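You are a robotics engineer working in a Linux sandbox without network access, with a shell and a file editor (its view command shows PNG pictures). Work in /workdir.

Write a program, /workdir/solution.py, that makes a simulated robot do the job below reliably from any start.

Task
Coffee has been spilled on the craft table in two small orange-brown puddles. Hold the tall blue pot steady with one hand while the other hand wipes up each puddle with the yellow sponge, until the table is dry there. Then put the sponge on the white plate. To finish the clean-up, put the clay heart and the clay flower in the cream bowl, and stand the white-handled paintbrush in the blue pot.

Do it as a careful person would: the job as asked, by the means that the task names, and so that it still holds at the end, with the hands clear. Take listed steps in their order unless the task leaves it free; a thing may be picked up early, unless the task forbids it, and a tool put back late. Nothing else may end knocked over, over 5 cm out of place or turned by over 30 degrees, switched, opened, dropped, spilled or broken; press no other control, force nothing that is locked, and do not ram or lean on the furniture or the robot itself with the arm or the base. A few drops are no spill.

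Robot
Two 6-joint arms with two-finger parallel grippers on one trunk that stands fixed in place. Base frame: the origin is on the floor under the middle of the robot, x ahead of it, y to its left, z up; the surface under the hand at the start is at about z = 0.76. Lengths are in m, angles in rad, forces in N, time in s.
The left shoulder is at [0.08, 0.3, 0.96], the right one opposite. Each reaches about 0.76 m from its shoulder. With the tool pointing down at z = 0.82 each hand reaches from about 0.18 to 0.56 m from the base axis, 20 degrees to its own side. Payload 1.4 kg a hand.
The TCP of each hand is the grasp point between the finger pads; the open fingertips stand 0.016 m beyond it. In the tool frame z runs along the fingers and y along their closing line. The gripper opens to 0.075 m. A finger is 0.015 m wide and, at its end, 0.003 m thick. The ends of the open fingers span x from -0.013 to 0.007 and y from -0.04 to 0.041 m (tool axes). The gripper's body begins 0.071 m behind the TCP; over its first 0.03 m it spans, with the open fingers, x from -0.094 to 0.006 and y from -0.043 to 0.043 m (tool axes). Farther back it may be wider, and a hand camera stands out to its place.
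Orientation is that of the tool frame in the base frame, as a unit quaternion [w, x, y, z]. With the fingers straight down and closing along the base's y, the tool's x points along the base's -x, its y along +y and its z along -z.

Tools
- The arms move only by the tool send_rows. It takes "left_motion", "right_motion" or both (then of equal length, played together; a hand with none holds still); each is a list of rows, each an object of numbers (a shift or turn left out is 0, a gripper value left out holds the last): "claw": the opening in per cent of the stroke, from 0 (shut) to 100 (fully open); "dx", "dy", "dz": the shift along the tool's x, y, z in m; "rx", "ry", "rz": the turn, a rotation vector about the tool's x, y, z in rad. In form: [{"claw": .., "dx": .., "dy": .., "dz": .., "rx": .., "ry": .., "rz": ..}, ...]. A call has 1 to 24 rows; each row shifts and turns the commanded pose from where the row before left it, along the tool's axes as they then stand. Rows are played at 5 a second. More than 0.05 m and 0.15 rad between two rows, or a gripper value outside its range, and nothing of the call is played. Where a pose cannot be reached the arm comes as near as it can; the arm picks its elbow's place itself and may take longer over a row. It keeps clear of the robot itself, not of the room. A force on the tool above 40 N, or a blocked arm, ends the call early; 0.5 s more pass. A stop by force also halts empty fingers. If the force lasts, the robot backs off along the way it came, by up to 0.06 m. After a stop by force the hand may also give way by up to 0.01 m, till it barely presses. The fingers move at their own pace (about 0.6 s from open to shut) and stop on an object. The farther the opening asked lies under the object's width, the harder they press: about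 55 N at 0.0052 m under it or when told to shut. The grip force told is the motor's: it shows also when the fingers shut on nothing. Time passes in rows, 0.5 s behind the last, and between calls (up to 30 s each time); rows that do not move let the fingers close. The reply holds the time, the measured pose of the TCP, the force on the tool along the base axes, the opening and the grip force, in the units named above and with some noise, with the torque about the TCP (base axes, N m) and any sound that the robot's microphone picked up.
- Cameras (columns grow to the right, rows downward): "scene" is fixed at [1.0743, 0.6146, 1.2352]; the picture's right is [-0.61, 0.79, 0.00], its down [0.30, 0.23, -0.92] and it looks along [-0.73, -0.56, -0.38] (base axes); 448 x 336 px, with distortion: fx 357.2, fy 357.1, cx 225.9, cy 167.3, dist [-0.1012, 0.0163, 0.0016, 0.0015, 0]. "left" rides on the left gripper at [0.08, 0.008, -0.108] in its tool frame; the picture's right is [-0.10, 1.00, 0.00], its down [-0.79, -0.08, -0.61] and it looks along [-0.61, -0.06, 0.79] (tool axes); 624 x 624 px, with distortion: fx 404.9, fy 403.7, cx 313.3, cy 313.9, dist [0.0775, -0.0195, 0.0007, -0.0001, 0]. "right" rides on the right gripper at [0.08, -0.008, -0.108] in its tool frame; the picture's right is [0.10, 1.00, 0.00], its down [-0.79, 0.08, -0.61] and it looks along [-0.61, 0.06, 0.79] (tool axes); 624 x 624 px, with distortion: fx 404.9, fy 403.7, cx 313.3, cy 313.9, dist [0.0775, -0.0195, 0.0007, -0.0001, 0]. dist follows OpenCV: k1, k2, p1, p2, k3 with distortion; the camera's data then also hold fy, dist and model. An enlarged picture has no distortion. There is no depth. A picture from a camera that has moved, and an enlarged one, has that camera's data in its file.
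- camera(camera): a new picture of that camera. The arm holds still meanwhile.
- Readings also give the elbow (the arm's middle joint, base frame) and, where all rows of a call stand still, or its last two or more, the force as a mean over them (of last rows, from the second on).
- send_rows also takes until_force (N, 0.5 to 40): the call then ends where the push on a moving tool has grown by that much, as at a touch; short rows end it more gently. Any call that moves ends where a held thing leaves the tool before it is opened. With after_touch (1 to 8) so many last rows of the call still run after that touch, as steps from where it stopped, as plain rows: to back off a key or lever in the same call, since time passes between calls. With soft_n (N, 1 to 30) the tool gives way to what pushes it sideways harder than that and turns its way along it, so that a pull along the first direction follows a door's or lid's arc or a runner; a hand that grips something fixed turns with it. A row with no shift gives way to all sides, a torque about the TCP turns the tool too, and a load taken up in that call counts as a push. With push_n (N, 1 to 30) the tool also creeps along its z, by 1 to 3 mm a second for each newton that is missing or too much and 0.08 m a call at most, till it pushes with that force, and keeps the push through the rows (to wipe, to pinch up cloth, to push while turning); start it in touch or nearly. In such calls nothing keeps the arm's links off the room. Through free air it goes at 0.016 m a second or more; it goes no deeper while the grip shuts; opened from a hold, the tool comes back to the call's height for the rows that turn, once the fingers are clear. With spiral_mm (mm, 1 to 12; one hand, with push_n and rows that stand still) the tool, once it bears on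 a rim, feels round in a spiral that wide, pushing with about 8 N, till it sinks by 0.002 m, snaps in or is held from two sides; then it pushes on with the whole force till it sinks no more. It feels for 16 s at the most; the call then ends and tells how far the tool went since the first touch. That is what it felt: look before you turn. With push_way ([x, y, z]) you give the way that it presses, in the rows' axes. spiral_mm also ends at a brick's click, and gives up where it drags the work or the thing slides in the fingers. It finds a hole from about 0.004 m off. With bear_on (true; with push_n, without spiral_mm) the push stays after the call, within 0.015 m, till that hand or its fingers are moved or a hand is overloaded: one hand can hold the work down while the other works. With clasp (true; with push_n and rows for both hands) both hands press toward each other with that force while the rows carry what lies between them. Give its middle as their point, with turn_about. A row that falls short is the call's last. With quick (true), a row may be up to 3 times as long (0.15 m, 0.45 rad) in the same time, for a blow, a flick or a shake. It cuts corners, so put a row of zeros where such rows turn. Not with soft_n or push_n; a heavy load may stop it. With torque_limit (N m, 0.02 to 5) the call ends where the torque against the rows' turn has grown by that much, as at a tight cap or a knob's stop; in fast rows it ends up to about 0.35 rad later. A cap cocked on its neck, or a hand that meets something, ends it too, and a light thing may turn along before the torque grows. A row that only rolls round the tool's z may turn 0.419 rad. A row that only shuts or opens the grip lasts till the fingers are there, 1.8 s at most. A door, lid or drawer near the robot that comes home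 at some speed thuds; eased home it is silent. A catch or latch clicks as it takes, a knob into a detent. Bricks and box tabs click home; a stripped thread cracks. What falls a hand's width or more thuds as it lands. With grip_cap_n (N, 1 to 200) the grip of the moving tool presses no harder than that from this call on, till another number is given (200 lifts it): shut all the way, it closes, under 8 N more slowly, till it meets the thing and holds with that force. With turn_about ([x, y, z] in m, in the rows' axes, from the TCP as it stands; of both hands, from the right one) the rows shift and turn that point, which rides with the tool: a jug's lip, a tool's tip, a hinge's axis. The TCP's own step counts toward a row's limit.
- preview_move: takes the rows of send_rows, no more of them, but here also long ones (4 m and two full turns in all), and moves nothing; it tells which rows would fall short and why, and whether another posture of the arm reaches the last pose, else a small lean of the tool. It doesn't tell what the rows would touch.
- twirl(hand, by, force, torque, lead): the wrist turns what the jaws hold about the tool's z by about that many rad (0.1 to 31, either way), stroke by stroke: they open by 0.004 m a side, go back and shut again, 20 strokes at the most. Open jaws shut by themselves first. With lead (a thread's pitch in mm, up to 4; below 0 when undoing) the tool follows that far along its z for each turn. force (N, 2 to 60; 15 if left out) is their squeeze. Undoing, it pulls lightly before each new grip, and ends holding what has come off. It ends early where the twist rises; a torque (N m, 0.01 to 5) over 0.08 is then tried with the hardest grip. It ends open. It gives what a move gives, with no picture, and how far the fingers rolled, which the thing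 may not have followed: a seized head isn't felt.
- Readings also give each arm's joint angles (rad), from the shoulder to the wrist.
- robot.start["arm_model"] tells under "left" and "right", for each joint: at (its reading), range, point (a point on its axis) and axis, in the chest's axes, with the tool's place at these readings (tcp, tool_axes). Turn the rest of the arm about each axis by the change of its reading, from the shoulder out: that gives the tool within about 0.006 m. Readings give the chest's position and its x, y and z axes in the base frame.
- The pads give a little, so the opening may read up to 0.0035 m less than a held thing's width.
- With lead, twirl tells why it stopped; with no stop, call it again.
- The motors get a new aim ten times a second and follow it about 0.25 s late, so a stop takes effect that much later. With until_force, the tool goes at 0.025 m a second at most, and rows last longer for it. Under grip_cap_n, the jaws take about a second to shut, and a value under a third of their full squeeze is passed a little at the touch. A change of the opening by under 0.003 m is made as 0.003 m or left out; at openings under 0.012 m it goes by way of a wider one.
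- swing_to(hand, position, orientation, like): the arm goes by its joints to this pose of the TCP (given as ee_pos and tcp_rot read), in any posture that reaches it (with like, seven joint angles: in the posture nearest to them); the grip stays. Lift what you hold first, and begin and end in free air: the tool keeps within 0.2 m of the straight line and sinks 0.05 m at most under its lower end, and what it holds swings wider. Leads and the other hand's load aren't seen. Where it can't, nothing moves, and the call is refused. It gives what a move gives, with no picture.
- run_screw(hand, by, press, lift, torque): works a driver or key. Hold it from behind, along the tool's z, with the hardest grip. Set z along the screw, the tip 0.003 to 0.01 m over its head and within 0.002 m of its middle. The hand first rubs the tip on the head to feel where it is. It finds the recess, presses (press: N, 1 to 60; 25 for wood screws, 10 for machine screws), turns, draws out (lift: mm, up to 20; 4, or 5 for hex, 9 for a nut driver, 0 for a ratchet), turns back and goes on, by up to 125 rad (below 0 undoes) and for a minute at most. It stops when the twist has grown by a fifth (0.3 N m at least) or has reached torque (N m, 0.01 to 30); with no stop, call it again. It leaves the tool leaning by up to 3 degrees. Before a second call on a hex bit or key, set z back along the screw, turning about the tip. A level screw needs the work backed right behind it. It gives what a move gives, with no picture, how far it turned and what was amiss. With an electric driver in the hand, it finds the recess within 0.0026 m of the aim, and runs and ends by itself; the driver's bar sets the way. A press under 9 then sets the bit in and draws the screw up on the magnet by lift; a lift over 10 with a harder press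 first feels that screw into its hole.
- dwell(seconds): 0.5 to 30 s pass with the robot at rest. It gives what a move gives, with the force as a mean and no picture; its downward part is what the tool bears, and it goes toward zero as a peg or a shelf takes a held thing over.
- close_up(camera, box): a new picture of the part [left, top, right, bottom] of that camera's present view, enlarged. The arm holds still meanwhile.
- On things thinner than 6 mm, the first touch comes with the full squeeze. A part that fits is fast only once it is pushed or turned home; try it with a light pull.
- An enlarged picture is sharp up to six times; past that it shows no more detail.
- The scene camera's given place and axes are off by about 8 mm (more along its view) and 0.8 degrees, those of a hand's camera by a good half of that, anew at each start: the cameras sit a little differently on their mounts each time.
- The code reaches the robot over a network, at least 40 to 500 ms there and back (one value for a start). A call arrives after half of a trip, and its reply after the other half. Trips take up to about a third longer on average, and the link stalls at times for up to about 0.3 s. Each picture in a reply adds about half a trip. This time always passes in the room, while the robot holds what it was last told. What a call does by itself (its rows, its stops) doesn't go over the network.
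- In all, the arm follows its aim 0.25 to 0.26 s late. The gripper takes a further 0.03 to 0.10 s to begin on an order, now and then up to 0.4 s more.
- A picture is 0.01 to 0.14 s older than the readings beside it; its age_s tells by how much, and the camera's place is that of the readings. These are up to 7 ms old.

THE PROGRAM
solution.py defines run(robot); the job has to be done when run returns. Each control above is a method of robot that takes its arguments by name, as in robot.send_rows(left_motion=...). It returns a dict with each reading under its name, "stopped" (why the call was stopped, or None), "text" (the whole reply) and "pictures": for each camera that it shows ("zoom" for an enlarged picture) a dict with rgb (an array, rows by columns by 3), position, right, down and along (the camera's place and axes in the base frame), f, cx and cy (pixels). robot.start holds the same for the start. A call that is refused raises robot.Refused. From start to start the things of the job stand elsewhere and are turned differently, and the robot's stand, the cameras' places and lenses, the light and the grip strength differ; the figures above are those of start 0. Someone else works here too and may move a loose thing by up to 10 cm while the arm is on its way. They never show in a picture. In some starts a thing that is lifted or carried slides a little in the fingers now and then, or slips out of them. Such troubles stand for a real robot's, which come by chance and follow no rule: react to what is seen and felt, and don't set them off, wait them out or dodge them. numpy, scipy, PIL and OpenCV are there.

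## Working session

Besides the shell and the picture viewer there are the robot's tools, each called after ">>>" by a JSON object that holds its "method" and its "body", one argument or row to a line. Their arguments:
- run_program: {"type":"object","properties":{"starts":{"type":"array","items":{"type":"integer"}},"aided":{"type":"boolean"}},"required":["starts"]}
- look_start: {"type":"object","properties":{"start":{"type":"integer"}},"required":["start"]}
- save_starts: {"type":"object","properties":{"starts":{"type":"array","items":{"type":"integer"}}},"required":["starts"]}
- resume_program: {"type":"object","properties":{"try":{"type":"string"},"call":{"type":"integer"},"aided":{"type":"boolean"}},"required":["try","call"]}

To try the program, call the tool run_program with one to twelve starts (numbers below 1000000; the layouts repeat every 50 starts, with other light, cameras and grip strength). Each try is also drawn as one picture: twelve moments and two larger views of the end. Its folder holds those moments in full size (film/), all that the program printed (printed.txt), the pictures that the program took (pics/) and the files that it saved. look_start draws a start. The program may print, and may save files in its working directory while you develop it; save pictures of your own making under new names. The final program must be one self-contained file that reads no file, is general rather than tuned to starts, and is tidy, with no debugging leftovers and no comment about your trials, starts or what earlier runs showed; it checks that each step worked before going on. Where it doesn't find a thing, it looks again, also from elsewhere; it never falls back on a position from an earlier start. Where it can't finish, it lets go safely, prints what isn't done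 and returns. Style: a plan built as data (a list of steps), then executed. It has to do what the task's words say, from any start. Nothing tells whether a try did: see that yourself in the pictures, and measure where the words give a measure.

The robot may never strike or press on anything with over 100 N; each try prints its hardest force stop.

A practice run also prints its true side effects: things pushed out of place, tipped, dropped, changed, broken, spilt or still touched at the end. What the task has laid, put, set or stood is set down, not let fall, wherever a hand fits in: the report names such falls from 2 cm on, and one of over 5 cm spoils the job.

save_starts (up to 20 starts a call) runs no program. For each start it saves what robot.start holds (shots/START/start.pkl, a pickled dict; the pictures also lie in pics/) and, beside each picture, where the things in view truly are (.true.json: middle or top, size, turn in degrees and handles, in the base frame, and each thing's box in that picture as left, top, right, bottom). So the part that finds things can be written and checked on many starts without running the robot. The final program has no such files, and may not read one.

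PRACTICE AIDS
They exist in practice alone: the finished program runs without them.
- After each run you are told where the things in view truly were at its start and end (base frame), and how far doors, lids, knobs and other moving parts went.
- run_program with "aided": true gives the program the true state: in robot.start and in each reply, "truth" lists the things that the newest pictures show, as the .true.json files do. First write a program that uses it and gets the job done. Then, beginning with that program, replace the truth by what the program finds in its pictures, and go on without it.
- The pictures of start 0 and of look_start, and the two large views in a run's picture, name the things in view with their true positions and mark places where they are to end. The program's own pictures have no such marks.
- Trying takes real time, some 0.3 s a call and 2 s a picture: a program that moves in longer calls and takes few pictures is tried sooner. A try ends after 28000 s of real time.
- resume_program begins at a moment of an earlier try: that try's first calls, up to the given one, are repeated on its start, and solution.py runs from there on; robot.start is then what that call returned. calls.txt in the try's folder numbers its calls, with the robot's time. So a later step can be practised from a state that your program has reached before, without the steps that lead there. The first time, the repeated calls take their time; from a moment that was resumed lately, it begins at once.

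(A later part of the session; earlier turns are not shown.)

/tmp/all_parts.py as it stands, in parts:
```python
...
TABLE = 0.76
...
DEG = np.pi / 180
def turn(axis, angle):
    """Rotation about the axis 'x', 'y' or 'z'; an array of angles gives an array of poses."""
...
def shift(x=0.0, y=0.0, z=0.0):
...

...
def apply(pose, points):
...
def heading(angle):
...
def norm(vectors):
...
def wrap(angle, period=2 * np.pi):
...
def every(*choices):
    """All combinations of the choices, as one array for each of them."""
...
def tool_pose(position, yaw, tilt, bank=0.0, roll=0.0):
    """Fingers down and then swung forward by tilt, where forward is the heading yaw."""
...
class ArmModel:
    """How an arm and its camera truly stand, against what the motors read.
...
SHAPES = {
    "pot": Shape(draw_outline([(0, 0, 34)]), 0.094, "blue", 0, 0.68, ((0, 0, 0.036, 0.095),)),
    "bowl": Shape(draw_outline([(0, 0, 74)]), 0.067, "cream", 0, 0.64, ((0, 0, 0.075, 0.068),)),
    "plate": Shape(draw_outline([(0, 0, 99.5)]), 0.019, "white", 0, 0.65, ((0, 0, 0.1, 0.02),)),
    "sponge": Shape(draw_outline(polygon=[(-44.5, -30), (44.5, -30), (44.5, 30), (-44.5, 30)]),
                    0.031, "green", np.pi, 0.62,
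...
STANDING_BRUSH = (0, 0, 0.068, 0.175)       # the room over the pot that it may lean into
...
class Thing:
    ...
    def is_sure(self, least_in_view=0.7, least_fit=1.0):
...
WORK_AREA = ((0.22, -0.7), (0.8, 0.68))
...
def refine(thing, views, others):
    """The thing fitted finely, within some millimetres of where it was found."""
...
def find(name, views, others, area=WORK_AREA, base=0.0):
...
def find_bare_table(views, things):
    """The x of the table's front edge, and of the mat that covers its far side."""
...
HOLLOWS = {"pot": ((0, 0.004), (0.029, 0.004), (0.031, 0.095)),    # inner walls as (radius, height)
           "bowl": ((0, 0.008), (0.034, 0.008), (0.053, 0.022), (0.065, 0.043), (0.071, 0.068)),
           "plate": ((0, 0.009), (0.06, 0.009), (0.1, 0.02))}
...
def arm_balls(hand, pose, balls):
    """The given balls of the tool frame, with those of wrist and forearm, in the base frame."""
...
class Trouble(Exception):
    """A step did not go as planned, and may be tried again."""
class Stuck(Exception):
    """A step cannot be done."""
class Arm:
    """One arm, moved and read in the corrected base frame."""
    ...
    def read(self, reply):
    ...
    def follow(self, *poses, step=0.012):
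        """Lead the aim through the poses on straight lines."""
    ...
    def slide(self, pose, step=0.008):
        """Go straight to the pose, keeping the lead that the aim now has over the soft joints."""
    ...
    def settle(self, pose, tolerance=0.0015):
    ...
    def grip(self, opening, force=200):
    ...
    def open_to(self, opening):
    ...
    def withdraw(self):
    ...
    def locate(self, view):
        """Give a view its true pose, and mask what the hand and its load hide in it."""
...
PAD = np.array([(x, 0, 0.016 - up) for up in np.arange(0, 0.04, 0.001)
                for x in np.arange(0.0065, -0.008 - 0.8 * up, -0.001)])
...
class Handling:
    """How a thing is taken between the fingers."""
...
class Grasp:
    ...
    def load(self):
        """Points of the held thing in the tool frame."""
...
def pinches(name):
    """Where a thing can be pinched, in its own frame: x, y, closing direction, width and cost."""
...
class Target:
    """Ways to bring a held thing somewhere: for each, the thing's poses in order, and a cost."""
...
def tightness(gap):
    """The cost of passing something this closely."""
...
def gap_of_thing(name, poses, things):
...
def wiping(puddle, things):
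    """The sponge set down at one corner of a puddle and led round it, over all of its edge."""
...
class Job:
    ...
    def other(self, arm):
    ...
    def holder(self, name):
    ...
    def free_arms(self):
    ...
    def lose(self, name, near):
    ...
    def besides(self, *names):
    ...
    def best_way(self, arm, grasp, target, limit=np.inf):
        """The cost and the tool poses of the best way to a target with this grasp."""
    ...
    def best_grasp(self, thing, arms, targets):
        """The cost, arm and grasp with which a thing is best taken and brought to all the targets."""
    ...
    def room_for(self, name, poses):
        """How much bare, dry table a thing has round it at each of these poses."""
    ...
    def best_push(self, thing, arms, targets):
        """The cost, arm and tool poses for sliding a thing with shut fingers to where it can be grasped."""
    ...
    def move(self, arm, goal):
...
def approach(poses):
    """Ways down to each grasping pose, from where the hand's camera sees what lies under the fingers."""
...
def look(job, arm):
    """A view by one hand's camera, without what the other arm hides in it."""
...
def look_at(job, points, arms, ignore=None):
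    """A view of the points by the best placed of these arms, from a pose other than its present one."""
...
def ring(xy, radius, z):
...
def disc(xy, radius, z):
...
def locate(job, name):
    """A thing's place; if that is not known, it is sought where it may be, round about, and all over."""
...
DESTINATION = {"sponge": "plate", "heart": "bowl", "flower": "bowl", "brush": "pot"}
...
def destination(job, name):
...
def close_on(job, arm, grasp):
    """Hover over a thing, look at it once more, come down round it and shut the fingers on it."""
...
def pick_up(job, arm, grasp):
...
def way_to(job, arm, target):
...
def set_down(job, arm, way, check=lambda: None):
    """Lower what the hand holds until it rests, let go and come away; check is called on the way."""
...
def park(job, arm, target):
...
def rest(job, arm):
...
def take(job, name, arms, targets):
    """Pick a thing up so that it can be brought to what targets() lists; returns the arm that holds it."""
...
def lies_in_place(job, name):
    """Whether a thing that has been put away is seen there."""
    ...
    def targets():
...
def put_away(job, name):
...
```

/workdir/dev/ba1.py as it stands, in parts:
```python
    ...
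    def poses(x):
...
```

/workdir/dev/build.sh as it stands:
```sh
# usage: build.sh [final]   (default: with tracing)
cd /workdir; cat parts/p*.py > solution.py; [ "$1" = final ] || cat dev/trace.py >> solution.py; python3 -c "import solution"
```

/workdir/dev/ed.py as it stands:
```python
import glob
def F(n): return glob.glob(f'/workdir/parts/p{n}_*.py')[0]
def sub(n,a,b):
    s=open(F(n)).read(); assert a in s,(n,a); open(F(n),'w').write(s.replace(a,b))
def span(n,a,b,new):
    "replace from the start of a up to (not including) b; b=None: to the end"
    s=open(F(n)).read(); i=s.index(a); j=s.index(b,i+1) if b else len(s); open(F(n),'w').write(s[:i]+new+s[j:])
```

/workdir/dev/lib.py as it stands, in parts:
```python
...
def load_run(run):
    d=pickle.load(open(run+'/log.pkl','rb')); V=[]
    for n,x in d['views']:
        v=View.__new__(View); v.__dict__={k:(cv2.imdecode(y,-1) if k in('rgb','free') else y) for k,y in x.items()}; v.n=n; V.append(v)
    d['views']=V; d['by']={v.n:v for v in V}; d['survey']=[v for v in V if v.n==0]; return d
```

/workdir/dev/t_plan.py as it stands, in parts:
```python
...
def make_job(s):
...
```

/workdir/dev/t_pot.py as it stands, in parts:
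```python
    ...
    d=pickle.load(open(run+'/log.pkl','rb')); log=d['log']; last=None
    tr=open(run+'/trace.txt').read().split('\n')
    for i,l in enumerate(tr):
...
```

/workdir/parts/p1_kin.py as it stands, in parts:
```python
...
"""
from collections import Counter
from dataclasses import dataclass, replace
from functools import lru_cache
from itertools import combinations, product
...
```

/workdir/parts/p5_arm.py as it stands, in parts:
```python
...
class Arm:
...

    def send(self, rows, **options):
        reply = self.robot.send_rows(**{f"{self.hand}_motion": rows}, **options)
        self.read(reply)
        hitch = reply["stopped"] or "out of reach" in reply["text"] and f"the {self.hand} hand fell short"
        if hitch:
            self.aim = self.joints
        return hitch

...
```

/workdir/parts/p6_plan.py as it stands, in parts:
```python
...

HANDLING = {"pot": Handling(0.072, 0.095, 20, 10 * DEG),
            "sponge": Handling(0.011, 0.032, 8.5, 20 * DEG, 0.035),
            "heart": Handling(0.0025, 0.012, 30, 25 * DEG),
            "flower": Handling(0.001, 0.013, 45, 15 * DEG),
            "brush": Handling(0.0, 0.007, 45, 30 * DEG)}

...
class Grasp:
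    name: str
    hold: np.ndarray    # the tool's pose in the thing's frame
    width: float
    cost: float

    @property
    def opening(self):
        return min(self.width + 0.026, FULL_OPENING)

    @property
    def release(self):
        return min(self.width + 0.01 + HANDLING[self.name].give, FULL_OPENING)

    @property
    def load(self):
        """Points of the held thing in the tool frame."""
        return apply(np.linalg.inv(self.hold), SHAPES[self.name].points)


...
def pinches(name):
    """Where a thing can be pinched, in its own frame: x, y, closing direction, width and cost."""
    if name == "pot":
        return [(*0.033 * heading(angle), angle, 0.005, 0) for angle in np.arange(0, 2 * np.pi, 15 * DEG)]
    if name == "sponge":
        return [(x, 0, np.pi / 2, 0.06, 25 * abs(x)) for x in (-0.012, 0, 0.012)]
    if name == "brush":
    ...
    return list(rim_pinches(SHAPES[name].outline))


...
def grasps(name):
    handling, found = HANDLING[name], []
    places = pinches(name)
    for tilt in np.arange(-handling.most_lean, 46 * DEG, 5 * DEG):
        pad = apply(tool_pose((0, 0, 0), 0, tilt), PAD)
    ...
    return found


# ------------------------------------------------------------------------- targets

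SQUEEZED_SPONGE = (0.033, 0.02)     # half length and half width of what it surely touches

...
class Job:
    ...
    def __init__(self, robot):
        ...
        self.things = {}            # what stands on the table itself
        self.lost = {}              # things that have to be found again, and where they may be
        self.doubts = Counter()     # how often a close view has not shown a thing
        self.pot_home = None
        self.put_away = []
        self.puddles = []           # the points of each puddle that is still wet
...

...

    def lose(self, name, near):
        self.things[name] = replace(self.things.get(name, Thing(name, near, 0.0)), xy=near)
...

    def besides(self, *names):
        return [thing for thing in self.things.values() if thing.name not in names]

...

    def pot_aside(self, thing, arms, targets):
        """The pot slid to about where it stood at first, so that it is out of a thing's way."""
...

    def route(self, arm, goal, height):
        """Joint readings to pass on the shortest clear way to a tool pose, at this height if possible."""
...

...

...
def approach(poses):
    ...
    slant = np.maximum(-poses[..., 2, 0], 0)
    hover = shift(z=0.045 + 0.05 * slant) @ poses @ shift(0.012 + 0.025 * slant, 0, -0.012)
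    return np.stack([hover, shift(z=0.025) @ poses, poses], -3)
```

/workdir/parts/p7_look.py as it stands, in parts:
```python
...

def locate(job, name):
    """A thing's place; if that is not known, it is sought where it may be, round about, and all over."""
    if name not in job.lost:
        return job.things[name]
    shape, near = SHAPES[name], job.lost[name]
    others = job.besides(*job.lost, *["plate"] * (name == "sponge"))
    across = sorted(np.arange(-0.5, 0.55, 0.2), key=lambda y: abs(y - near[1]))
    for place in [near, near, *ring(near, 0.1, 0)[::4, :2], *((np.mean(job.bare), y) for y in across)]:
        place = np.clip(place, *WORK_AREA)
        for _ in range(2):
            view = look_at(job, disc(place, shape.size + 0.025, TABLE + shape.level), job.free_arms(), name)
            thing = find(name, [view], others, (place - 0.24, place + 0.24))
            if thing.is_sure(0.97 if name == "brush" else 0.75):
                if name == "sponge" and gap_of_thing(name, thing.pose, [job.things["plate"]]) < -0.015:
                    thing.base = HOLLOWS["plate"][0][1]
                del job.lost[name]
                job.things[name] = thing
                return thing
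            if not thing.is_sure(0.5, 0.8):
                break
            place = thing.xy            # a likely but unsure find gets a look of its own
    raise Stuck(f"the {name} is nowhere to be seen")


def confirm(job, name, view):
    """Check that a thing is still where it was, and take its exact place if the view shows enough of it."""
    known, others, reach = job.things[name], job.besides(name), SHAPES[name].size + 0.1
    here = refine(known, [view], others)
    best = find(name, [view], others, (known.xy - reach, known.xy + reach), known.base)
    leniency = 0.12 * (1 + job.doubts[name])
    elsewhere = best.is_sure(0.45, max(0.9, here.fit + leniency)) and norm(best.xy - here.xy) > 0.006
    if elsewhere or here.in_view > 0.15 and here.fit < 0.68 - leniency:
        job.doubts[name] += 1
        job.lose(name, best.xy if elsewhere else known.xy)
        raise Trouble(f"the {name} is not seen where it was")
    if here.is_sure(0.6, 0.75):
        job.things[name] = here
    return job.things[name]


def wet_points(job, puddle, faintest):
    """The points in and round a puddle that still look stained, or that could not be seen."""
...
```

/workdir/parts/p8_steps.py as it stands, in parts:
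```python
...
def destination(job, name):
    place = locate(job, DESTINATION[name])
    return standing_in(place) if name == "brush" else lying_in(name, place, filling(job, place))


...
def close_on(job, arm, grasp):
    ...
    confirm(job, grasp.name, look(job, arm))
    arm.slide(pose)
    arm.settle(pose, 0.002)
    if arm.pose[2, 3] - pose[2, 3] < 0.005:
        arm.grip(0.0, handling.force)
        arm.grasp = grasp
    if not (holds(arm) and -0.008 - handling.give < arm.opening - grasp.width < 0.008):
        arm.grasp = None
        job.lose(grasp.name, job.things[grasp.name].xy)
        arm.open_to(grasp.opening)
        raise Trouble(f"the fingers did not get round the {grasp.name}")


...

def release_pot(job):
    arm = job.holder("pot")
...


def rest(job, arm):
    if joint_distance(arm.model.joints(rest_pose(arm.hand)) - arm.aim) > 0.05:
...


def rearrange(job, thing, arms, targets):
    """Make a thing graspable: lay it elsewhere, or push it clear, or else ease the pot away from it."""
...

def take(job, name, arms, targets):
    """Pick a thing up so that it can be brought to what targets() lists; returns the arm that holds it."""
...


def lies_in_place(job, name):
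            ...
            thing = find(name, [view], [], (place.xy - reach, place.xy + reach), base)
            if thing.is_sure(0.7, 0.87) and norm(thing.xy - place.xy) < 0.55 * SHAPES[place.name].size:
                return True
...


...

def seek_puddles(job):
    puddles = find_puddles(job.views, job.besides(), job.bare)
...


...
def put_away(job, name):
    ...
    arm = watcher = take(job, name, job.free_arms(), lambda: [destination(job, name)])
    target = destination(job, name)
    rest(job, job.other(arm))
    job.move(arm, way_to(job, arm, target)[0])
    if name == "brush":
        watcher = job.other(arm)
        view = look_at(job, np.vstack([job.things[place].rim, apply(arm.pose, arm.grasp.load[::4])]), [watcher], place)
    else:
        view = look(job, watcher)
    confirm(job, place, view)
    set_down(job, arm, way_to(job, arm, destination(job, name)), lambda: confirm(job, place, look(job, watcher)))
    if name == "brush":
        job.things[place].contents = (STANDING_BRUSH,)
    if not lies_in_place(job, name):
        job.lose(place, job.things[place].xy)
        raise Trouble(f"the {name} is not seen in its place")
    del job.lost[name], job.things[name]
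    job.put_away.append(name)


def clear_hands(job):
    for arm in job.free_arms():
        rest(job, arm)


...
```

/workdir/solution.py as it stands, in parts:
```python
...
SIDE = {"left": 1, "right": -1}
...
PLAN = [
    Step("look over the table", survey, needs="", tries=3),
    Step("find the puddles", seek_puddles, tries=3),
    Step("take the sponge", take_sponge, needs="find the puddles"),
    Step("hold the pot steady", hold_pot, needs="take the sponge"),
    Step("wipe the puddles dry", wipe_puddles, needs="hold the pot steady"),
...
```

```bash
cd /workdir && cat > dev/t_touch.py <<'E'
from lib import *
rows=[]
for run in sorted(glob.glob(sys.argv[1])):
    if not os.path.exists(run+'/log.pkl'): continue
    d=pickle.load(open(run+'/log.pkl','rb')); log=d['log']
    tr=open(run+'/trace.txt').read().split('\n'); out=[]
    for i,l in enumerate(tr):
        if any('grasp '+n in l for n in('brush','heart','flower')):
            nxt=next((m for m in tr[i+1:] if ' held w' in m or ' grasp ' in m),'')
            if ' held' not in nxt: continue
            h=l.split()[3]; k=int(nxt[1:nxt.index(']')])-2; r=log[k][2]
            class R: start=r
            a=Arm(R,h); a.model=ArmModel(h,d['cal'][h])
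            out.append(f"{l.split()[2][0]}{h[0]} {l.split()[5][4:]:>3} z{(apply(a.pose,PAD)[:,2].min()-TABLE)*1e3:4.1f} f{r[h+'_wrist_force'][2]:4.0f}")
    print(run[5:],' | '.join(out),' mount z',(d['cal']['right'][[12,18]]*1e3).round(1))
E
python3 dev/t_touch.py 'runs/01[45]_*'
```

```text
014_start50 hr  25 z 1.2 f   1 | fr  30 z-0.6 f   1 | br  20 z 3.4 f  15  mount z [-4.3  6.6]
014_start52 hr  25 z 0.6 f   4 | fr  30 z 0.1 f   1 | br  -5 z 4.2 f  14  mount z [1.6 7.5]
014_start54 hr  30 z 0.6 f   2 | fr  30 z 1.1 f   3 | br  35 z 1.5 f   3 | br   5 z 2.5 f   5  mount z [-0.6  7.5]
014_start58   mount z [2.6 4.9]
014_start63 hr  40 z 0.4 f   2 | fr  45 z 1.7 f   3 | br  35 z 3.0 f   6  mount z [5.4 9.3]
014_start66 hr  35 z 1.0 f   1 | fr  35 z 0.3 f   2 | br   0 z 2.9 f  10  mount z [4.4 5.8]
014_start68 hr  30 z-0.4 f   1 | hr  30 z 0.2 f   0 | fr  30 z-0.9 f  -0 | br  15 z 1.9 f   8  mount z [2.8 5.4]
014_start78 hr  25 z 2.8 f   2 | fr  25 z 2.8 f   2 | fr  30 z 2.4 f   3 | br  15 z 5.0 f  11  mount z [1.1 8. ]
014_start80 hr  25 z 1.8 f   2 | fr  25 z 1.5 f   1 | br   0 z 3.2 f   6  mount z [0.9 5. ]
014_start81 hr  40 z 1.3 f   3 | br  35 z 2.7 f   4  mount z [ 3.5 10.4]
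014_start88 hr  40 z-1.2 f   2 | fr  40 z-0.1 f   1 | br  30 z-1.3 f   2 | br   0 z 1.8 f   3  mount z [-5.5  5. ]
015_start10 hr  30 z 4.3 f   2 | fr  30 z 1.7 f   2 | br  -5 z 4.1 f  12  mount z [5.8 9.5]
015_start11 hr  25 z 3.2 f   1 | fr  25 z 0.3 f   1 | br  30 z 3.5 f  16  mount z [-1.4  7.4]
015_start12 hr  30 z 3.4 f   2 | fr  40 z 0.8 f  -1 | br   5 z 2.7 f   4  mount z [2.3 9.7]
015_start14 hr  30 z 2.3 f   1 | fr  30 z 2.9 f   2 | br   0 z 4.9 f  14  mount z [-4.4  8.5]
015_start15 hr  40 z 1.5 f   0 | fr  40 z 1.9 f   2 | br   0 z 2.2 f   5  mount z [-0.6  6.6]
015_start54 hr  45 z 1.3 f   2 | fr  30 z 1.0 f   4 | br  35 z 1.5 f   2 | bl   0 z 2.7 f   7  mount z [-0.5  7.2]
015_start57 hr  25 z 0.9 f   1 | fr  40 z 0.3 f   2 | bl  45 z 2.7 f   3  mount z [0.3 3.6]
015_start58 hr  40 z 0.8 f  -0 | fr  40 z 0.6 f   3 | br   0 z 2.8 f   7  mount z [3.2 5.9]
015_start66 hr  30 z 1.5 f   1 | fr  35 z-0.2 f   3 | br   0 z 3.3 f   8  mount z [4.7 6.6]
015_start78 hr  30 z 2.2 f   4 | hr  40 z 2.8 f   1 | fr  25 z 2.1 f   2 | br  10 z 4.1 f  11  mount z [1.3 7.4]
015_start81 hr  45 z 2.3 f   2 | fr  45 z 2.0 f   1 | br  30 z 3.2 f   6  mount z [ 3.3 10. ]
015_start9 fr  25 z 0.8 f   4 | br  -5 z 2.6 f   9  mount z [-3.4  5. ]
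```

```bash
cd /workdir/dev && python3 - <<'E'
from ed import *
sub(1,"from collections import Counter\n","from collections import Counter\nfrom contextlib import contextmanager, suppress\n")
sub(3,'''    @property
    def rim(self):''','''    def lies_like(self, other):
        period = SHAPES[self.name].period
        return norm(self.xy - other.xy) < 0.014 and (not period or abs(wrap(self.yaw - other.yaw, period)) < 15 * DEG)

    @property
    def rim(self):''')
sub(5,'''    def send(self, rows''','''    @property
    def held(self):
        """The held thing, as it would lie on the table under the hand."""
        pose = self.pose @ np.linalg.inv(self.grasp.hold)
        return Thing(self.grasp.name, pose[:2, 3], np.arctan2(pose[1, 0], pose[0, 0]))

    def send(self, rows''')
# plan
sub(6,'''HANDLING = {"pot": Handling(0.072, 0.095, 20, 10 * DEG),
''','''HANDLING = {"pot": Handling(0.072, 0.095, 20, 10 * DEG),
            "bowl": Handling(0.052, 0.068, 20, 10 * DEG),
''')
sub(6,"Handling(0.0025, 0.012","Handling(0.0035, 0.012")
sub(6,"Handling(0.001, 0.013","Handling(0.002, 0.013")
sub(6,"Handling(0.0, 0.007","Handling(0.002, 0.009")
sub(6,'''    if name == "pot":
        return [(*0.033 * heading(angle), angle, 0.005, 0) for angle in np.arange(0, 2 * np.pi, 15 * DEG)]
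''','''    if name in HOLLOWS:
        radius = HOLLOWS[name][-1][0] + 0.002
        return [(*radius * heading(angle), angle, 0.005, 0) for angle in np.arange(0, 2 * np.pi, 15 * DEG)]
''')
span(6,"    places = pinches(name)\n","\n\n# ------------------------------------------------------------------------- targets",'''    places, flare = pinches(name), np.eye(4)
    if name in HOLLOWS:
        slope = np.arctan2(*np.diff(HOLLOWS[name], axis=0)[-1])
        flare = shift(z=handling.top) @ turn("y", slope) @ shift(z=-handling.top)
    for tilt in np.arange(-handling.most_lean, 46 * DEG, 5 * DEG):
        pad = apply(tool_pose((0, 0, 0), 0, tilt), PAD)
        rise = handling.tips - pad[:, 2].min()
        touching = pad[pad[:, 2] + rise < handling.top, 0]
        back = touching.min() + np.ptp(touching) / 2 if name in HOLLOWS else touching.mean()
        found += [Grasp(name, shift(x, y) @ turn("z", angle) @ flare @ turn("z", side)
                        @ tool_pose((-back, 0, rise), 0, tilt), width, cost + 0.5 * tilt**2)
                  for x, y, angle, width, cost in places for side in (-np.pi / 2, np.pi / 2)]
    return found
''')
sub(6,'''        self.lost = {}              # things that have to be found again, and where they may be
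''','''        self.lost = set()           # things whose place is only a guess
''')
sub(6,"        self.pot_home = None\n","        self.homes = {}             # where the things that are to stay were found\n")
span(6,"    def lose(self","    def besides",'''    def lose(self, thing):
        self.things[thing.name] = thing
        self.lost.add(thing.name)

    def distrust(self, name):
        """Something is amiss at this thing: it and its neighbours are to be looked at again."""
        self.lost |= {thing.name for thing in self.besides() if norm(thing.xy - self.things[name].xy)
                      < SHAPES[thing.name].size + 0.2}

    @contextmanager
    def reserving(self, arm, poses):
        """Keep the other arm out of the room that this one needs at these poses."""
        self.reserved = arm_balls(arm.hand, np.array(poses), arm.balls).reshape(-1, 4)
        try:
            yield
        finally:
            self.reserved = self.reserved[:0]

''')
span(6,"    def pot_aside","    def route",'''    def aside(self, dish, thing, arms, targets):
        """A dish slid to about where it stood at first, so that it is out of a thing's way."""
        toward, length = every(np.arange(0, 360, 30) * DEG, (0.018, 0.034))
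        places = self.homes[dish.name] + length[:, None] * heading(toward)
        ways = shift(*np.linspace((0, 0), places - dish.xy, 4).T) @ dish.pose
        gaps = gap_of_thing(dish.name, ways, self.besides(dish.name))
        costs = (np.where(norm(places - dish.xy) > 0.013, 25 * length, np.inf)
                 + tightness(self.room_for(dish.name, ways[:, -1]))
                 + tightness(gaps[:, 1:].min(1) - np.minimum(gaps[:, 0], 0)))
        for k in np.flatnonzero(np.isfinite(costs)):
            self.things[dish.name] = replace(dish, xy=places[k])
            costs[k] += self.best_grasp(thing, arms, targets())[0]
        self.things[dish.name] = dish
        return Target(ways, costs)

''')
sub(6,"hover = shift(z=0.045 + 0.05 * slant) @ poses @ shift(0.012 + 0.025 * slant, 0, -0.012)","hover = shift(z=0.065 + 0.05 * slant) @ poses @ shift(0.012 + 0.04 * slant, 0, -0.012)")
# look
span(7,"def locate(job","def wet_points",'''def locate(job, name):
    """A thing's place; if that is not known, it is sought where it may be, round about, and all over."""
    if name in job.lost:
        guess, shape = job.things[name], SHAPES[name]
        others = job.besides(*job.lost, *["plate"] * (name == "sponge"))
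        across = sorted(np.arange(-0.5, 0.55, 0.2), key=lambda y: abs(y - guess.xy[1]))
        for place in [guess.xy, guess.xy, *ring(guess.xy, 0.1, 0)[::4, :2], *((np.mean(job.bare), y) for y in across)]:
            place = np.clip(place, *WORK_AREA)
            for _ in range(2):
                view = look_at(job, disc(place, shape.size + 0.025, TABLE + shape.level), job.free_arms(), name)
                thing = find(name, [view], others, (place - 0.24, place + 0.24))
                if thing.is_sure(0.97 if name == "brush" else 0.75) or thing.is_sure(0.6, 0.8) and thing.lies_like(guess):
                    if name == "sponge" and gap_of_thing(name, thing.pose, [job.things["plate"]]) < -0.015:
                        thing.base = HOLLOWS["plate"][0][1]
                    job.lost.remove(name)
                    job.things[name] = replace(thing, contents=guess.contents)
                    return job.things[name]
                if not thing.is_sure(0.5, 0.8):
                    break
                place = thing.xy            # a likely but unsure find gets a look of its own
        job.lost.remove(name)
        del job.things[name]
    if name not in job.things:
        raise Stuck(f"the {name} is nowhere to be seen")
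    return job.things[name]


def confirm(job, name, view):
    """Check that a thing is still where it was, and take its exact place if the view shows enough of it."""
    known, others, reach = job.things[name], job.besides(name), SHAPES[name].size + 0.1
    here = refine(known, [view], others)
    best = find(name, [view], others, (known.xy - reach, known.xy + reach), known.base)
    leniency = 0.1 * min(job.doubts[name], 2)
    elsewhere = best.is_sure(0.45, max(1, here.fit + 0.12 + leniency)) and norm(best.xy - here.xy) > 0.006
    if elsewhere or here.in_view > 0.15 and here.fit < 0.56 - leniency:
        job.doubts[name] += 1
        if elsewhere:
            job.lose(best)
        else:
            job.distrust(name)
        raise Trouble(f"the {name} is not seen where it was")
    if here.is_sure(0.6, 0.75):
        job.things[name] = here
    return job.things[name]


''')
E
cd ..; grep -n "lose(\|job.lost\|pot_home\|pot_aside\|reserved" parts/p8*.py
```

```text
38:        job.lose(grasp.name, job.things[grasp.name].xy)
78:    job.lose(grasp.name, (arm.pose @ np.linalg.inv(grasp.hold))[:2, 3])
122:        job.lose(thing.name, thing.xy + (way[-1] - way[2])[:2, 3])
129:    aside = job.pot_aside(thing, arms, targets)
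135:    job.lose("pot", (end @ np.linalg.inv(grasp.hold))[:2, 3])
184:    job.things, job.lost = {}, {}
186:        thing = find(name, views, job.besides(*job.lost))
190:            job.lose(name, thing.xy)
191:    bare = find_bare_table(views, job.besides(*job.lost))
197:    job.pot_home = job.things["pot"].xy
222:    job.reserved = arm_balls(wiper.hand, np.array(ways), wiper.balls).reshape(-1, 4)
224:    job.reserved = job.reserved[:0]
228:    job.pot_home = job.things["pot"].xy
268:        job.lose(place, job.things[place].xy)
270:    del job.lost[name], job.things[name]
293:                job.lose(arm.grasp.name, (arm.pose @ np.linalg.inv(arm.grasp.hold))[:2, 3])
```

```bash
cd /workdir/dev && python3 - <<'E'
from ed import *
span(6,"        self.lost |= {","    @contextmanager",'''        self.lost |= {thing.name for thing in self.besides() if not self.holder(thing.name)
                      and norm(thing.xy - self.things[name].xy) < SHAPES[thing.name].size + 0.18}

''')
span(7,"def locate(job","def confirm",'''def seek(job, guess):
    """Look for a thing where it may be, then round about, then all over the table."""
    name, shape = guess.name, SHAPES[guess.name]
    under = [thing for thing in job.besides() if (name, thing.name) == ("sponge", "plate")]
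    others = [thing for thing in job.besides(*job.lost) if thing not in under]
    across = sorted(np.arange(-0.5, 0.55, 0.2), key=lambda y: abs(y - guess.xy[1]))
    for place in [guess.xy, guess.xy, *ring(guess.xy, 0.1, 0)[::4, :2], *((np.mean(job.bare), y) for y in across)]:
        place = np.clip(place, *WORK_AREA)
        for _ in range(2):
            view = look_at(job, disc(place, shape.size + 0.025, TABLE + shape.level), job.free_arms(), name)
            thing = find(name, [view], others, (place - 0.24, place + 0.24))
            if thing.is_sure(0.97 if name == "brush" else 0.75) or thing.is_sure(0.6, 0.8) and thing.lies_like(guess):
                base = HOLLOWS["plate"][0][1] if gap_of_thing(name, thing.pose, under) < -0.015 else 0.0
                return replace(thing, base=base, contents=guess.contents)
            if not thing.is_sure(0.5, 0.8):
                break
            place = thing.xy            # a likely but unsure find gets a look of its own
    return None


def locate_all(job):
    """Find all lost things again; what is nowhere to be seen is forgotten."""
    for name in (name for name in SHAPES if name in job.lost):
        job.things[name] = seek(job, job.things[name])
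        job.lost.remove(name)
        if not job.things[name]:
            del job.things[name]


def locate(job, name):
    locate_all(job)
    if name not in job.things:
        raise Stuck(f"the {name} is nowhere to be seen")
    return job.things[name]


''')
sub(8,"        job.lose(grasp.name, job.things[grasp.name].xy)\n","        job.distrust(grasp.name)\n")
sub(8,'''    arm.slide(pose)
    arm.settle(pose, 0.002)
''','''    arm.slide(pose)
    if arm.pose[2, 3] - pose[2, 3] < 0.012:
        arm.settle(pose, 0.002)
''')
sub(8,'''    arm.grasp = None
    job.lose(grasp.name, (arm.pose @ np.linalg.inv(grasp.hold))[:2, 3])
''','''    job.lose(arm.held)
    arm.grasp = None
''')
span(8,"def release_pot","def rest(",'''def unhand(arm):
    opening, arm.grasp = arm.grasp.opening, None
    arm.grip(opening)
    arm.withdraw()


def release_pot(job):
    if job.holder("pot"):
        unhand(job.holder("pot"))


''')
span(8,"def rearrange","def take(",'''def push(job, arm, thing, way):
    arm.open_to(0.0)
    job.move(arm, way[0])
    confirm(job, thing.name, look(job, arm))
    arm.way_out = [way[-2], way[-2] @ np.linalg.inv(way[2]) @ way[0]]
    job.lose(replace(thing, xy=thing.xy + (way[-1] - way[2])[:2, 3]))
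    arm.follow(way[1])
    arm.settle(way[2], 0.002)
    arm.slide(way[-1], 0.005)
    arm.slide(way[-1])
    arm.withdraw()


def slide_dish(job, arm, grasp, target):
    end = job.best_way(arm, grasp, target)[1][-1]
    close_on(job, arm, grasp)
    try:
        arm.slide(shift(z=0.003) @ arm.pose)
        arm.slide(shift(z=0.003) @ end, 0.004)
        arm.settle(shift(z=0.002) @ end, 0.003)
        arm.slide(shift(z=-0.002) @ end)
    finally:
        job.lose(arm.held)
        arm.way_out = list(approach(arm.pose)[1::-1])
        unhand(arm)


def rearrange(job, thing, arms, targets):
    """Make a thing graspable: lay it elsewhere, or push it clear, or else ease a dish away from it."""
    parking = job.parking(thing.name, arms, targets())
    _, arm, grasp = job.best_grasp(thing, job.free_arms(), [parking])
    if arm:
        pick_up(job, arm, grasp)
        return park(job, arm, parking)
    _, arm, way = job.best_push(thing, arms, targets())
    if arm:
        return push(job, arm, thing, way)
    for dish in (locate(job, "pot"), locate(job, "bowl")):
        aside = job.aside(dish, thing, arms, targets)
        _, arm, grasp = job.best_grasp(dish, job.free_arms(), [aside])
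        if arm:
            return slide_dish(job, arm, grasp, aside)
    raise Stuck(f"there is no way to grasp the {thing.name}")


''')
sub(8,'''            if thing.is_sure(0.7, 0.87) and norm(''','''            least_fit = 0.7 if thing.lies_like(job.things[name]) else 0.87
            if thing.is_sure(0.7, least_fit) and norm(''')
span(8,"    job.things, job.lost = {}, {}","def seek_puddles",'''    job.things, job.lost = {}, set()
    for name in SHAPES:
        job.things[name] = find(name, views, job.besides(*job.lost))
        if not job.things[name].is_sure():
            job.lost.add(name)
    bare = find_bare_table(views, job.besides(*job.lost))
    if bare is None:
        raise Trouble("the table's edges are not seen")
    job.bare = bare
    locate_all(job)
    job.homes = {name: thing.xy for name, thing in job.things.items()}


''')
sub(8,'''    job.reserved = arm_balls(wiper.hand, np.array(ways), wiper.balls).reshape(-1, 4)
    _, arm, grasp = job.best_grasp(job.things["pot"], [job.other(wiper)], [])
    job.reserved = job.reserved[:0]
''','''    with job.reserving(wiper, ways):
        _, arm, grasp = job.best_grasp(job.things["pot"], [job.other(wiper)], [])
''')
sub(8,'job.pot_home = job.things["pot"].xy','job.homes["pot"] = job.things["pot"].xy')
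span(8,"    target = destination(job, name)\n    rest(","def clear_hands",'''    rest(job, job.other(arm))
    way, planned_at = way_to(job, arm, destination(job, name)), job.things[place].xy
    job.move(arm, way[0])
    if name == "brush":
        watcher = job.other(arm)
        with job.reserving(arm, way):
            view = look_at(job, job.things[place].rim, [watcher], place)
    else:
        view = look(job, watcher)
    way = shift(*confirm(job, place, view).xy - planned_at) @ way
    set_down(job, arm, way, lambda: confirm(job, place, look(job, watcher)))
    if name == "brush":
        job.things[place].contents = (STANDING_BRUSH,)
    if not lies_in_place(job, name):
        job.lost.add(place)
        raise Trouble(f"the {name} is not seen in its place")
    del job.things[name]
    job.lost.remove(name)
    job.put_away.append(name)


''')
sub(8,'''    place = locate(job, DESTINATION[name])
    return standing''','''    place = locate(job, DESTINATION[name])
    place.contents = ()
    return standing''')
sub(8,"job.lose(arm.grasp.name, (arm.pose @ np.linalg.inv(arm.grasp.hold))[:2, 3])","job.lose(arm.held)")
sub(8,'''    for arm in job.free_arms():
        arm.withdraw()
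''','''    for arm in job.free_arms():
        arm.withdraw()
''')
E
cd ..; cat dev/t_plan.py dev/t_room.py
```

```text
from t_find import *
P0=pickle.load(open('runs/008_start26/puddles.pkl','rb'))
class FakeRobot:
    def __init__(s,n): s.start=pickle.load(open(f'shots/{n}/start.pkl','rb'))
def stand(s):
    if s in(31,37): return np.array([.1 if s==31 else .05,.05])
    T=truth(s); d=T.get('red paint dish')
    if d: return np.array(d['centre'][:2])-(.55,-.63)
    return np.array([np.clip(np.ceil((max(T[NAMES[n]]['centre'][0]+r for n,r in(('heart',.028),('flower',.036),('sponge',.15)))-.625)/.05)*.05,0,.1),0 if T['sponge']['centre'][1]>.125 else -.05])
def make_job(s):
    job=Job(FakeRobot(s)); T=truth(s); d=stand(s)
    job.things={n:Thing(n,np.array(T[NAMES[n]]['centre'][:2]),tyaw(T[NAMES[n]]) if SHAPES[n].period else 0.) for n in SHAPES}
    job.puddles=[p+d for p in P0]; job.bare=(.295+d[0],.612+d[0])
    for a in job.arms.values(): put(a,rest_pose(a.hand))
    return job
def put(a,pose): a.joints=a.aim=a.model.joints(pose)
def desc(r):
    c,a,g=r
    return 'NONE      ' if a is None else f'{a.hand[0]}{c:4.1f} t{np.degrees(np.arcsin(-g.hold[2,0])):3.0f}'
if __name__=='__main__':
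  for s in map(int,sys.argv[1:]) if sys.argv[1:] else range(40):
    job=make_job(s); A=list(job.arms.values()); th=job.things; out=f'{s:2d}'
    for n,tg in(('sponge',lambda:[wiping(p,job.besides('sponge')) for p in job.puddles[::-1]]+[lying_in('sponge',th['plate'],0)]),('pot',lambda:[]),('heart',lambda:[lying_in('heart',th['bowl'],0)]),('flower',lambda:[lying_in('flower',th['bowl'],.012)]),('brush',lambda:[standing_in(th['pot'])])):
        t0=time.time(); r=job.best_grasp(th[n],A[1:] if n=='pot' else A,tg()); out+=f' |{n[:3]} {desc(r)} {time.time()-t0:4.1f}s'
        if r[1] is None: out+='['+desc(job.best_grasp(th[n],A,[]))+']'
        if n!='pot': del th[n]
    print(out,flush=True)
from t_plan import *
for s,n in [(4,'brush'),(5,'brush'),(19,'brush'),(20,'brush'),(38,'brush'),(16,'flower'),(18,'flower'),(21,'flower'),(22,'flower'),(28,'flower'),(30,'flower'),(13,'flower'),(31,'sponge'),(37,'sponge')]:
    job=make_job(s); A=list(job.arms.values()); th=job.things
    order=['sponge','heart','flower','brush']
    for m in order[:order.index(n)]: del th[m]; job.puddles=[]
    tg=dict(sponge=lambda:[wiping(p,job.besides('sponge')) for p in job.puddles[::-1]]+[lying_in('sponge',th['plate'],0)],flower=lambda:[lying_in('flower',th['bowl'],.012)],brush=lambda:[standing_in(th['pot'])])[n]()
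    arms=A[:1] if n=='sponge' else A
    t0=time.time(); P=job.parking(n,arms,tg); t1=time.time(); r=job.best_grasp(th[n],A,[P]); t2=time.time()
    out=f'{s} {n} at {th[n].xy} {th[n].yaw/DEG:.0f} pot {th["pot"].xy} bare {np.round(job.bare,2)} park n={np.isfinite(P.costs).sum()} {t1-t0:.1f}s {desc(r)} {t2-t1:.1f}s'
    if r[1]:
        w=job.best_way(r[1],r[2],P)[1][-1]@np.linalg.inv(r[2].hold); out+=f' -> {w[:2,3]} {np.degrees(np.arctan2(w[1,0],w[0,0])):.0f}'
    c,a,w=job.best_push(th[n],arms,tg)
    out+=f' | push {c:.1f} {time.time()-t2:.1f}s'+(f' {a.hand} {w[-1][:2,3]-w[2][:2,3]} z-axis {w[2][:3,2].round(2)}' if a else '')
    print(out,flush=True)
```

```bash
cd /workdir/dev && python3 - <<'E'
from ed import *
sub(8,"view = look_at(job, job.things[place].rim, [watcher], place)","view = look_at(job, np.vstack([job.things[place].rim, apply(arm.pose, arm.grasp.load[::4])]),\n                           [watcher], place)")
E
cat > t_moved.py <<'E'
# random displacements by "someone": can the planner still do the job?
from t_plan import *
def how(job,n,arms,tg):
    th=job.things; A=list(job.arms.values())
    if job.best_grasp(th[n],arms,tg())[1]: return '.'
    if job.best_grasp(th[n],A,[job.parking(n,arms,tg())])[1]: return 'park'
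    if job.best_push(th[n],arms,tg())[1]: return 'push'
    for d in('pot','bowl'):
        if job.best_grasp(th[d],A,[job.aside(th[d],th[n],arms,tg)])[1]: return d
    return 'STUCK'
def case(s,name,xy):
    job=make_job(s); th=job.things; job.homes={n:t.xy for n,t in th.items()}; A=list(job.arms.values())
    th[name]=replace(th[name],xy=np.array(xy)); out=[]
    for n in('sponge','heart','flower','brush'):
        tg=lambda:[wiping(p,job.besides('sponge')) for p in job.puddles]+[destination(job,n)]
        out.append(how(job,n,A[:1] if n=='sponge' else A,tg)); del th[n]; job.puddles=[]; job.put_away.append(n)
    print(s,name,job.homes[name],'->',np.round(xy,3),*out,flush=True)
if __name__=='__main__':
    if sys.argv[1]=='one': case(int(sys.argv[2]),sys.argv[3],list(map(float,sys.argv[4:6]))); sys.exit()
    rng=np.random.default_rng(int(sys.argv[1]))
    for _ in range(int(sys.argv[2])):
        s=int(rng.integers(40)); job=make_job(s); name=rng.choice(['pot','pot','bowl','plate','sponge','heart','flower','brush']); t=job.things[name]
        for k in range(100):
            d=heading(rng.uniform(0,7))*rng.uniform(.05,.1); P=shift(*np.outer(d,np.linspace(.3,1,5)))@t.pose
            pts=apply(P[-1],SHAPES[name].points)
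            if gap_of_thing(name,P,job.besides(name)).min()>.003 and pts[:,0].min()>job.bare[0] and pts[:,0].max()<job.bare[1]+.01: break
        case(s,name,t.xy+d)
E
cd ..; time python3 dev/t_moved.py one 9 bowl 0.581 -0.355; (timeout 500 python3 dev/t_moved.py 1 60 > /tmp/m1.txt 2>&1 &  timeout 500 python3 dev/t_moved.py 2 60 > /tmp/m2.txt 2>&1; wait); cat /tmp/m1.txt /tmp/m2.txt | wc -l;  cat /tmp/m1.txt /tmp/m2.txt | grep -v "\. \. \. \.$"
```

```text
9 bowl [ 0.525 -0.424] -> [ 0.581 -0.355] . bowl . .
120
18 sponge [0.492 0.183] -> [0.545 0.204] park . park .
33 sponge [0.548 0.14 ] -> [0.589 0.197] push . . .
29 brush [ 0.542 -0.141] -> [ 0.569 -0.213] . . . park
16 sponge [0.545 0.156] -> [0.598 0.096] . . pot .
30 brush [ 0.418 -0.257] -> [ 0.492 -0.236] . . pot .
2 pot [ 0.467 -0.101] -> [ 0.539 -0.145] . . park .
30 flower [ 0.631 -0.18 ] -> [ 0.614 -0.133] . . pot .
33 heart [ 0.69  -0.251] -> [ 0.666 -0.195] . push . .
19 heart [ 0.64  -0.275] -> [ 0.621 -0.341] . . . park
30 brush [ 0.418 -0.257] -> [ 0.473 -0.226] . . push .
5 plate [0.462 0.295] -> [0.541 0.261] . . . park
22 bowl [ 0.621 -0.415] -> [ 0.553 -0.415] . . push .
28 flower [ 0.631 -0.18 ] -> [ 0.636 -0.124] . . push .
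5 plate [0.462 0.295] -> [0.519 0.313] . . . park
1 brush [ 0.417 -0.33 ] -> [ 0.455 -0.386] . . . bowl
28 sponge [0.513 0.094] -> [0.587 0.103] . . pot .
31 bowl [ 0.512 -0.366] -> [ 0.56  -0.325] park . . .
28 heart [ 0.596 -0.322] -> [ 0.523 -0.272] . . pot .
15 pot [ 0.477 -0.147] -> [ 0.478 -0.069] pot . . .
5 plate [0.462 0.295] -> [0.546 0.273] . . . park
21 flower [ 0.618 -0.034] -> [ 0.619 -0.113] . push . .
23 pot [ 0.39  -0.065] -> [ 0.444 -0.044] pot . . .
17 pot [ 0.434 -0.096] -> [ 0.451 -0.021] pot . . .
8 flower [ 0.665 -0.065] -> [ 0.649 -0.004] . . park .
30 bowl [ 0.518 -0.472] -> [ 0.585 -0.417] . push pot .
21 heart [ 0.64  -0.175] -> [ 0.617 -0.221] . . push .
5 plate [0.462 0.295] -> [0.541 0.311] . . . park
39 pot [ 0.483 -0.15 ] -> [ 0.534 -0.098] pot . . .
38 pot [ 0.563 -0.092] -> [ 0.54  -0.169] . . . park
33 bowl [ 0.638 -0.4  ] -> [ 0.593 -0.321] . bowl . .
38 pot [ 0.563 -0.092] -> [ 0.49 -0.07] . . . park
31 sponge [0.544 0.201] -> [0.614 0.183] push . . .
17 plate [0.465 0.332] -> [0.474 0.266] push . . .
30 sponge [0.488 0.092] -> [0.491 0.147] . . push .
4 flower [ 0.631 -0.13 ] -> [ 0.614 -0.061] . . . park
18 bowl [ 0.588 -0.353] -> [ 0.573 -0.449] . . park .
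38 bowl [ 0.595 -0.422] -> [ 0.613 -0.481] . . . park
20 bowl [ 0.457 -0.396] -> [ 0.432 -0.455] . . . park
3 pot [ 0.565 -0.129] -> [ 0.529 -0.191] . push . .
38 bowl [ 0.595 -0.422] -> [ 0.531 -0.426] . . . park
21 plate [0.583 0.467] -> [0.557 0.55 ] . . push .
25 bowl [ 0.48  -0.301] -> [ 0.561 -0.267] . bowl . .
13 pot [ 0.544 -0.135] -> [ 0.488 -0.066] . . push .
10 flower [ 0.617 -0.08 ] -> [ 0.546 -0.021] STUCK . . .
31 pot [ 0.518 -0.048] -> [ 0.446 -0.038] park . . .
38 plate [0.554 0.414] -> [0.58  0.341] . . . park
26 heart [ 0.572 -0.231] -> [ 0.565 -0.323] . push . .
31 bowl [ 0.512 -0.366] -> [ 0.578 -0.369] park . . .
15 flower [ 0.647 -0.117] -> [ 0.561 -0.094] STUCK . . .
30 heart [ 0.625 -0.318] -> [ 0.612 -0.261] . . push .
30 brush [ 0.418 -0.257] -> [ 0.489 -0.285] . . pot .
33 pot [ 0.597 -0.154] -> [ 0.592 -0.096] . . pot .
real	0m34.839s
user	0m31.856s
sys	0m1.143s
```

```bash
cd /workdir && sh dev/build.sh && cat >> solution.py <<'E'
PLAN[:]=[s for s in PLAN if s.text in("look over the table","put the clay heart in the bowl","take the hands clear")]
E
```

```text
(no output)
```

>>> {"method": "resume_program", "body": {
  "try": "015_start9",
  "call": 106,
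  "aided": true
}}

```text
start 9: the program crashed; ended at 235 s after 0 calls; force stops 0; side effects: none; picture: runs/016_start9/film.png
truly, at the start (base frame, m): brush pot middle [0.523, -0.221, 0.808], turned 170.0 degrees; sponge middle [0.498, 0.14, 0.776]; side plate middle [0.58, 0.352, 0.77], turned 170.0 degrees; clay heart middle [0.627, -0.273, 0.766], turned 140.0 degrees; cereal bowl middle [0.525, -0.424, 0.794], turned -4.0 degrees; clay flower middle [0.616, -0.074, 0.777], turned 82.0 degrees; flat paintbrush middle [0.403, -0.25, 0.764], turned -91.0 degrees; brush pot top [0.523, -0.221, 0.764], turned 170.0 degrees; fine paintbrush middle [0.48, -0.733, 0.764], turned -89.0 degrees
truly, at the end (base frame, m): brush pot middle [0.523, -0.22, 0.808], turned 169.0 degrees; sponge middle [0.573, 0.353, 0.782]; side plate middle [0.58, 0.352, 0.77], turned 170.0 degrees; clay heart middle [0.627, -0.273, 0.766], turned 140.0 degrees; cereal bowl middle [0.581, -0.355, 0.794], turned -10.0 degrees; clay flower middle [0.616, -0.074, 0.777], turned 82.0 degrees; flat paintbrush middle [0.403, -0.25, 0.764], turned -91.0 degrees; brush pot top [0.523, -0.22, 0.764], turned 169.0 degrees; silver bottle flip lid middle [0.921, -0.231, 0.872], turned to -0.0 degrees (shut 0.0, open 150.0); paint cap middle [0.921, -0.231, 0.861], turned 180.0 degrees; silver paint bottle middle [0.921, -0.231, 0.819], turned 180.0 degrees; blank canvas middle [0.78, -0.56, 0.768], turned -92.0 degrees; red paint dish middle [0.6, -0.63, 0.773], turned 180.0 degrees; raw sienna paint bottle middle [0.915, -0.128, 0.789], turned -4.0 degrees; water pot middle [0.793, 0.034, 0.8], turned 180.0 degrees; snow white paint bottle middle [0.948, -0.154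, 0.796], turned -37.0 degrees
truly, parts that move: left table drawer slides from 0 (shut) to 330 (open) mm: 0 at the start, 0 to 0 on the way, 0 at the end; right table drawer slides from 0 (shut) to 330 (open) mm: 0 at the start, 0 to 0 on the way, 0 at the end; silver bottle flip lid turns from 0 (shut) to 150 (open) degrees: -0 at the start, -0 to -0 on the way, -0 at the end; raw sienna bottle flip lid turns from 0 (shut) to 150 (open) degrees: 0 at the start, 0 to 0 on the way, 0 at the end

cpu 1 MB 97
Traceback (most recent call last):
  File "solution.py", line 1808, in run
    try: _run(r)
         ~~~~^^^
  File "solution.py", line 1744, in run
    if step.needs in undone or not carry_out(job, step):
                                   ~~~~~~~~~^^^^^^^^^^^
  File "solution.py", line 1802, in carry_out
    def carry_out(job,step): _p('STEP',step.text); return _cs(job,step)
                                                          ~~~^^^^^^^^^^
  File "solution.py", line 1732, in carry_out
    step.action(job, *step.arguments)
    ~~~~~~~~~~~^^^^^^^^^^^^^^^^^^^^^^
  File "solution.py", line 1586, in survey
    job.views = views = calibrate(job)
                        ~~~~~~~~~^^^^^
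  File "solution.py", line 1782, in g
    r=f(*a,**k); post(r,*a,**k); return r
  File "solution.py", line 1234, in calibrate
    groups[FULL_OPENING].append(View(job.robot.start["pictures"][arm.hand], arm.hand))
                                     ~~~~~~~~~~~~~~~~~~~~~~~~~~~^^^^^^^^^^
KeyError: 'left'
```

```bash
cd /workdir && cat > dev/resume.py <<'E'
_run2=run
def run(robot):
    robot.start["pictures"]={h:robot.camera(camera=h)["pictures"][h] for h in SIDE}
    _run2(robot)
E
sh dev/build.sh && cat dev/resume.py >> solution.py && cat >> solution.py <<'E'
PLAN[:]=[s for s in PLAN if s.text in("look over the table","put the clay heart in the bowl","take the hands clear")]
E
```

```text
(no output)
```

>>> {"method": "resume_program", "body": {
  "try": "015_start9",
  "call": 106,
  "aided": true
}}

```text
start 9: the program ran to its end; ended at 449 s after 101 calls; force stops 0; side effects: bowl was pushed out of place; picture: runs/017_start9/film.png
truly, at the start (base frame, m): brush pot middle [0.523, -0.221, 0.808], turned 170.0 degrees; sponge middle [0.498, 0.14, 0.776]; side plate middle [0.58, 0.352, 0.77], turned 170.0 degrees; clay heart middle [0.627, -0.273, 0.766], turned 140.0 degrees; cereal bowl middle [0.525, -0.424, 0.794], turned -4.0 degrees; clay flower middle [0.616, -0.074, 0.777], turned 82.0 degrees; flat paintbrush middle [0.403, -0.25, 0.764], turned -91.0 degrees; brush pot top [0.523, -0.221, 0.764], turned 170.0 degrees; fine paintbrush middle [0.48, -0.733, 0.764], turned -89.0 degrees
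truly, at the end (base frame, m): brush pot middle [0.523, -0.22, 0.808], turned 169.0 degrees; sponge middle [0.573, 0.353, 0.782]; side plate middle [0.58, 0.352, 0.77], turned 170.0 degrees; clay heart middle [0.556, -0.373, 0.774], turned 47.0 degrees; cereal bowl middle [0.551, -0.368, 0.794], turned -7.0 degrees; clay flower middle [0.616, -0.074, 0.777], turned 82.0 degrees; flat paintbrush middle [0.403, -0.25, 0.764], turned -91.0 degrees; brush pot top [0.523, -0.22, 0.764], turned 169.0 degrees; right table drawer middle [0.579, -0.34, 0.653], slid to 0.0 (shut 0.0, open 0.33)
truly, parts that move: silver bottle flip lid turns from 0 (shut) to 150 (open) degrees: -0 at the start, -0 to -0 on the way, -0 at the end; left table drawer slides from 0 (shut) to 330 (open) mm: 0 at the start, 0 to 0 on the way, 0 at the end; right table drawer slides from 0 (shut) to 330 (open) mm: 0 at the start, 0 to 0 on the way, 0 at the end
All done.
cpu 60 MB 379
```

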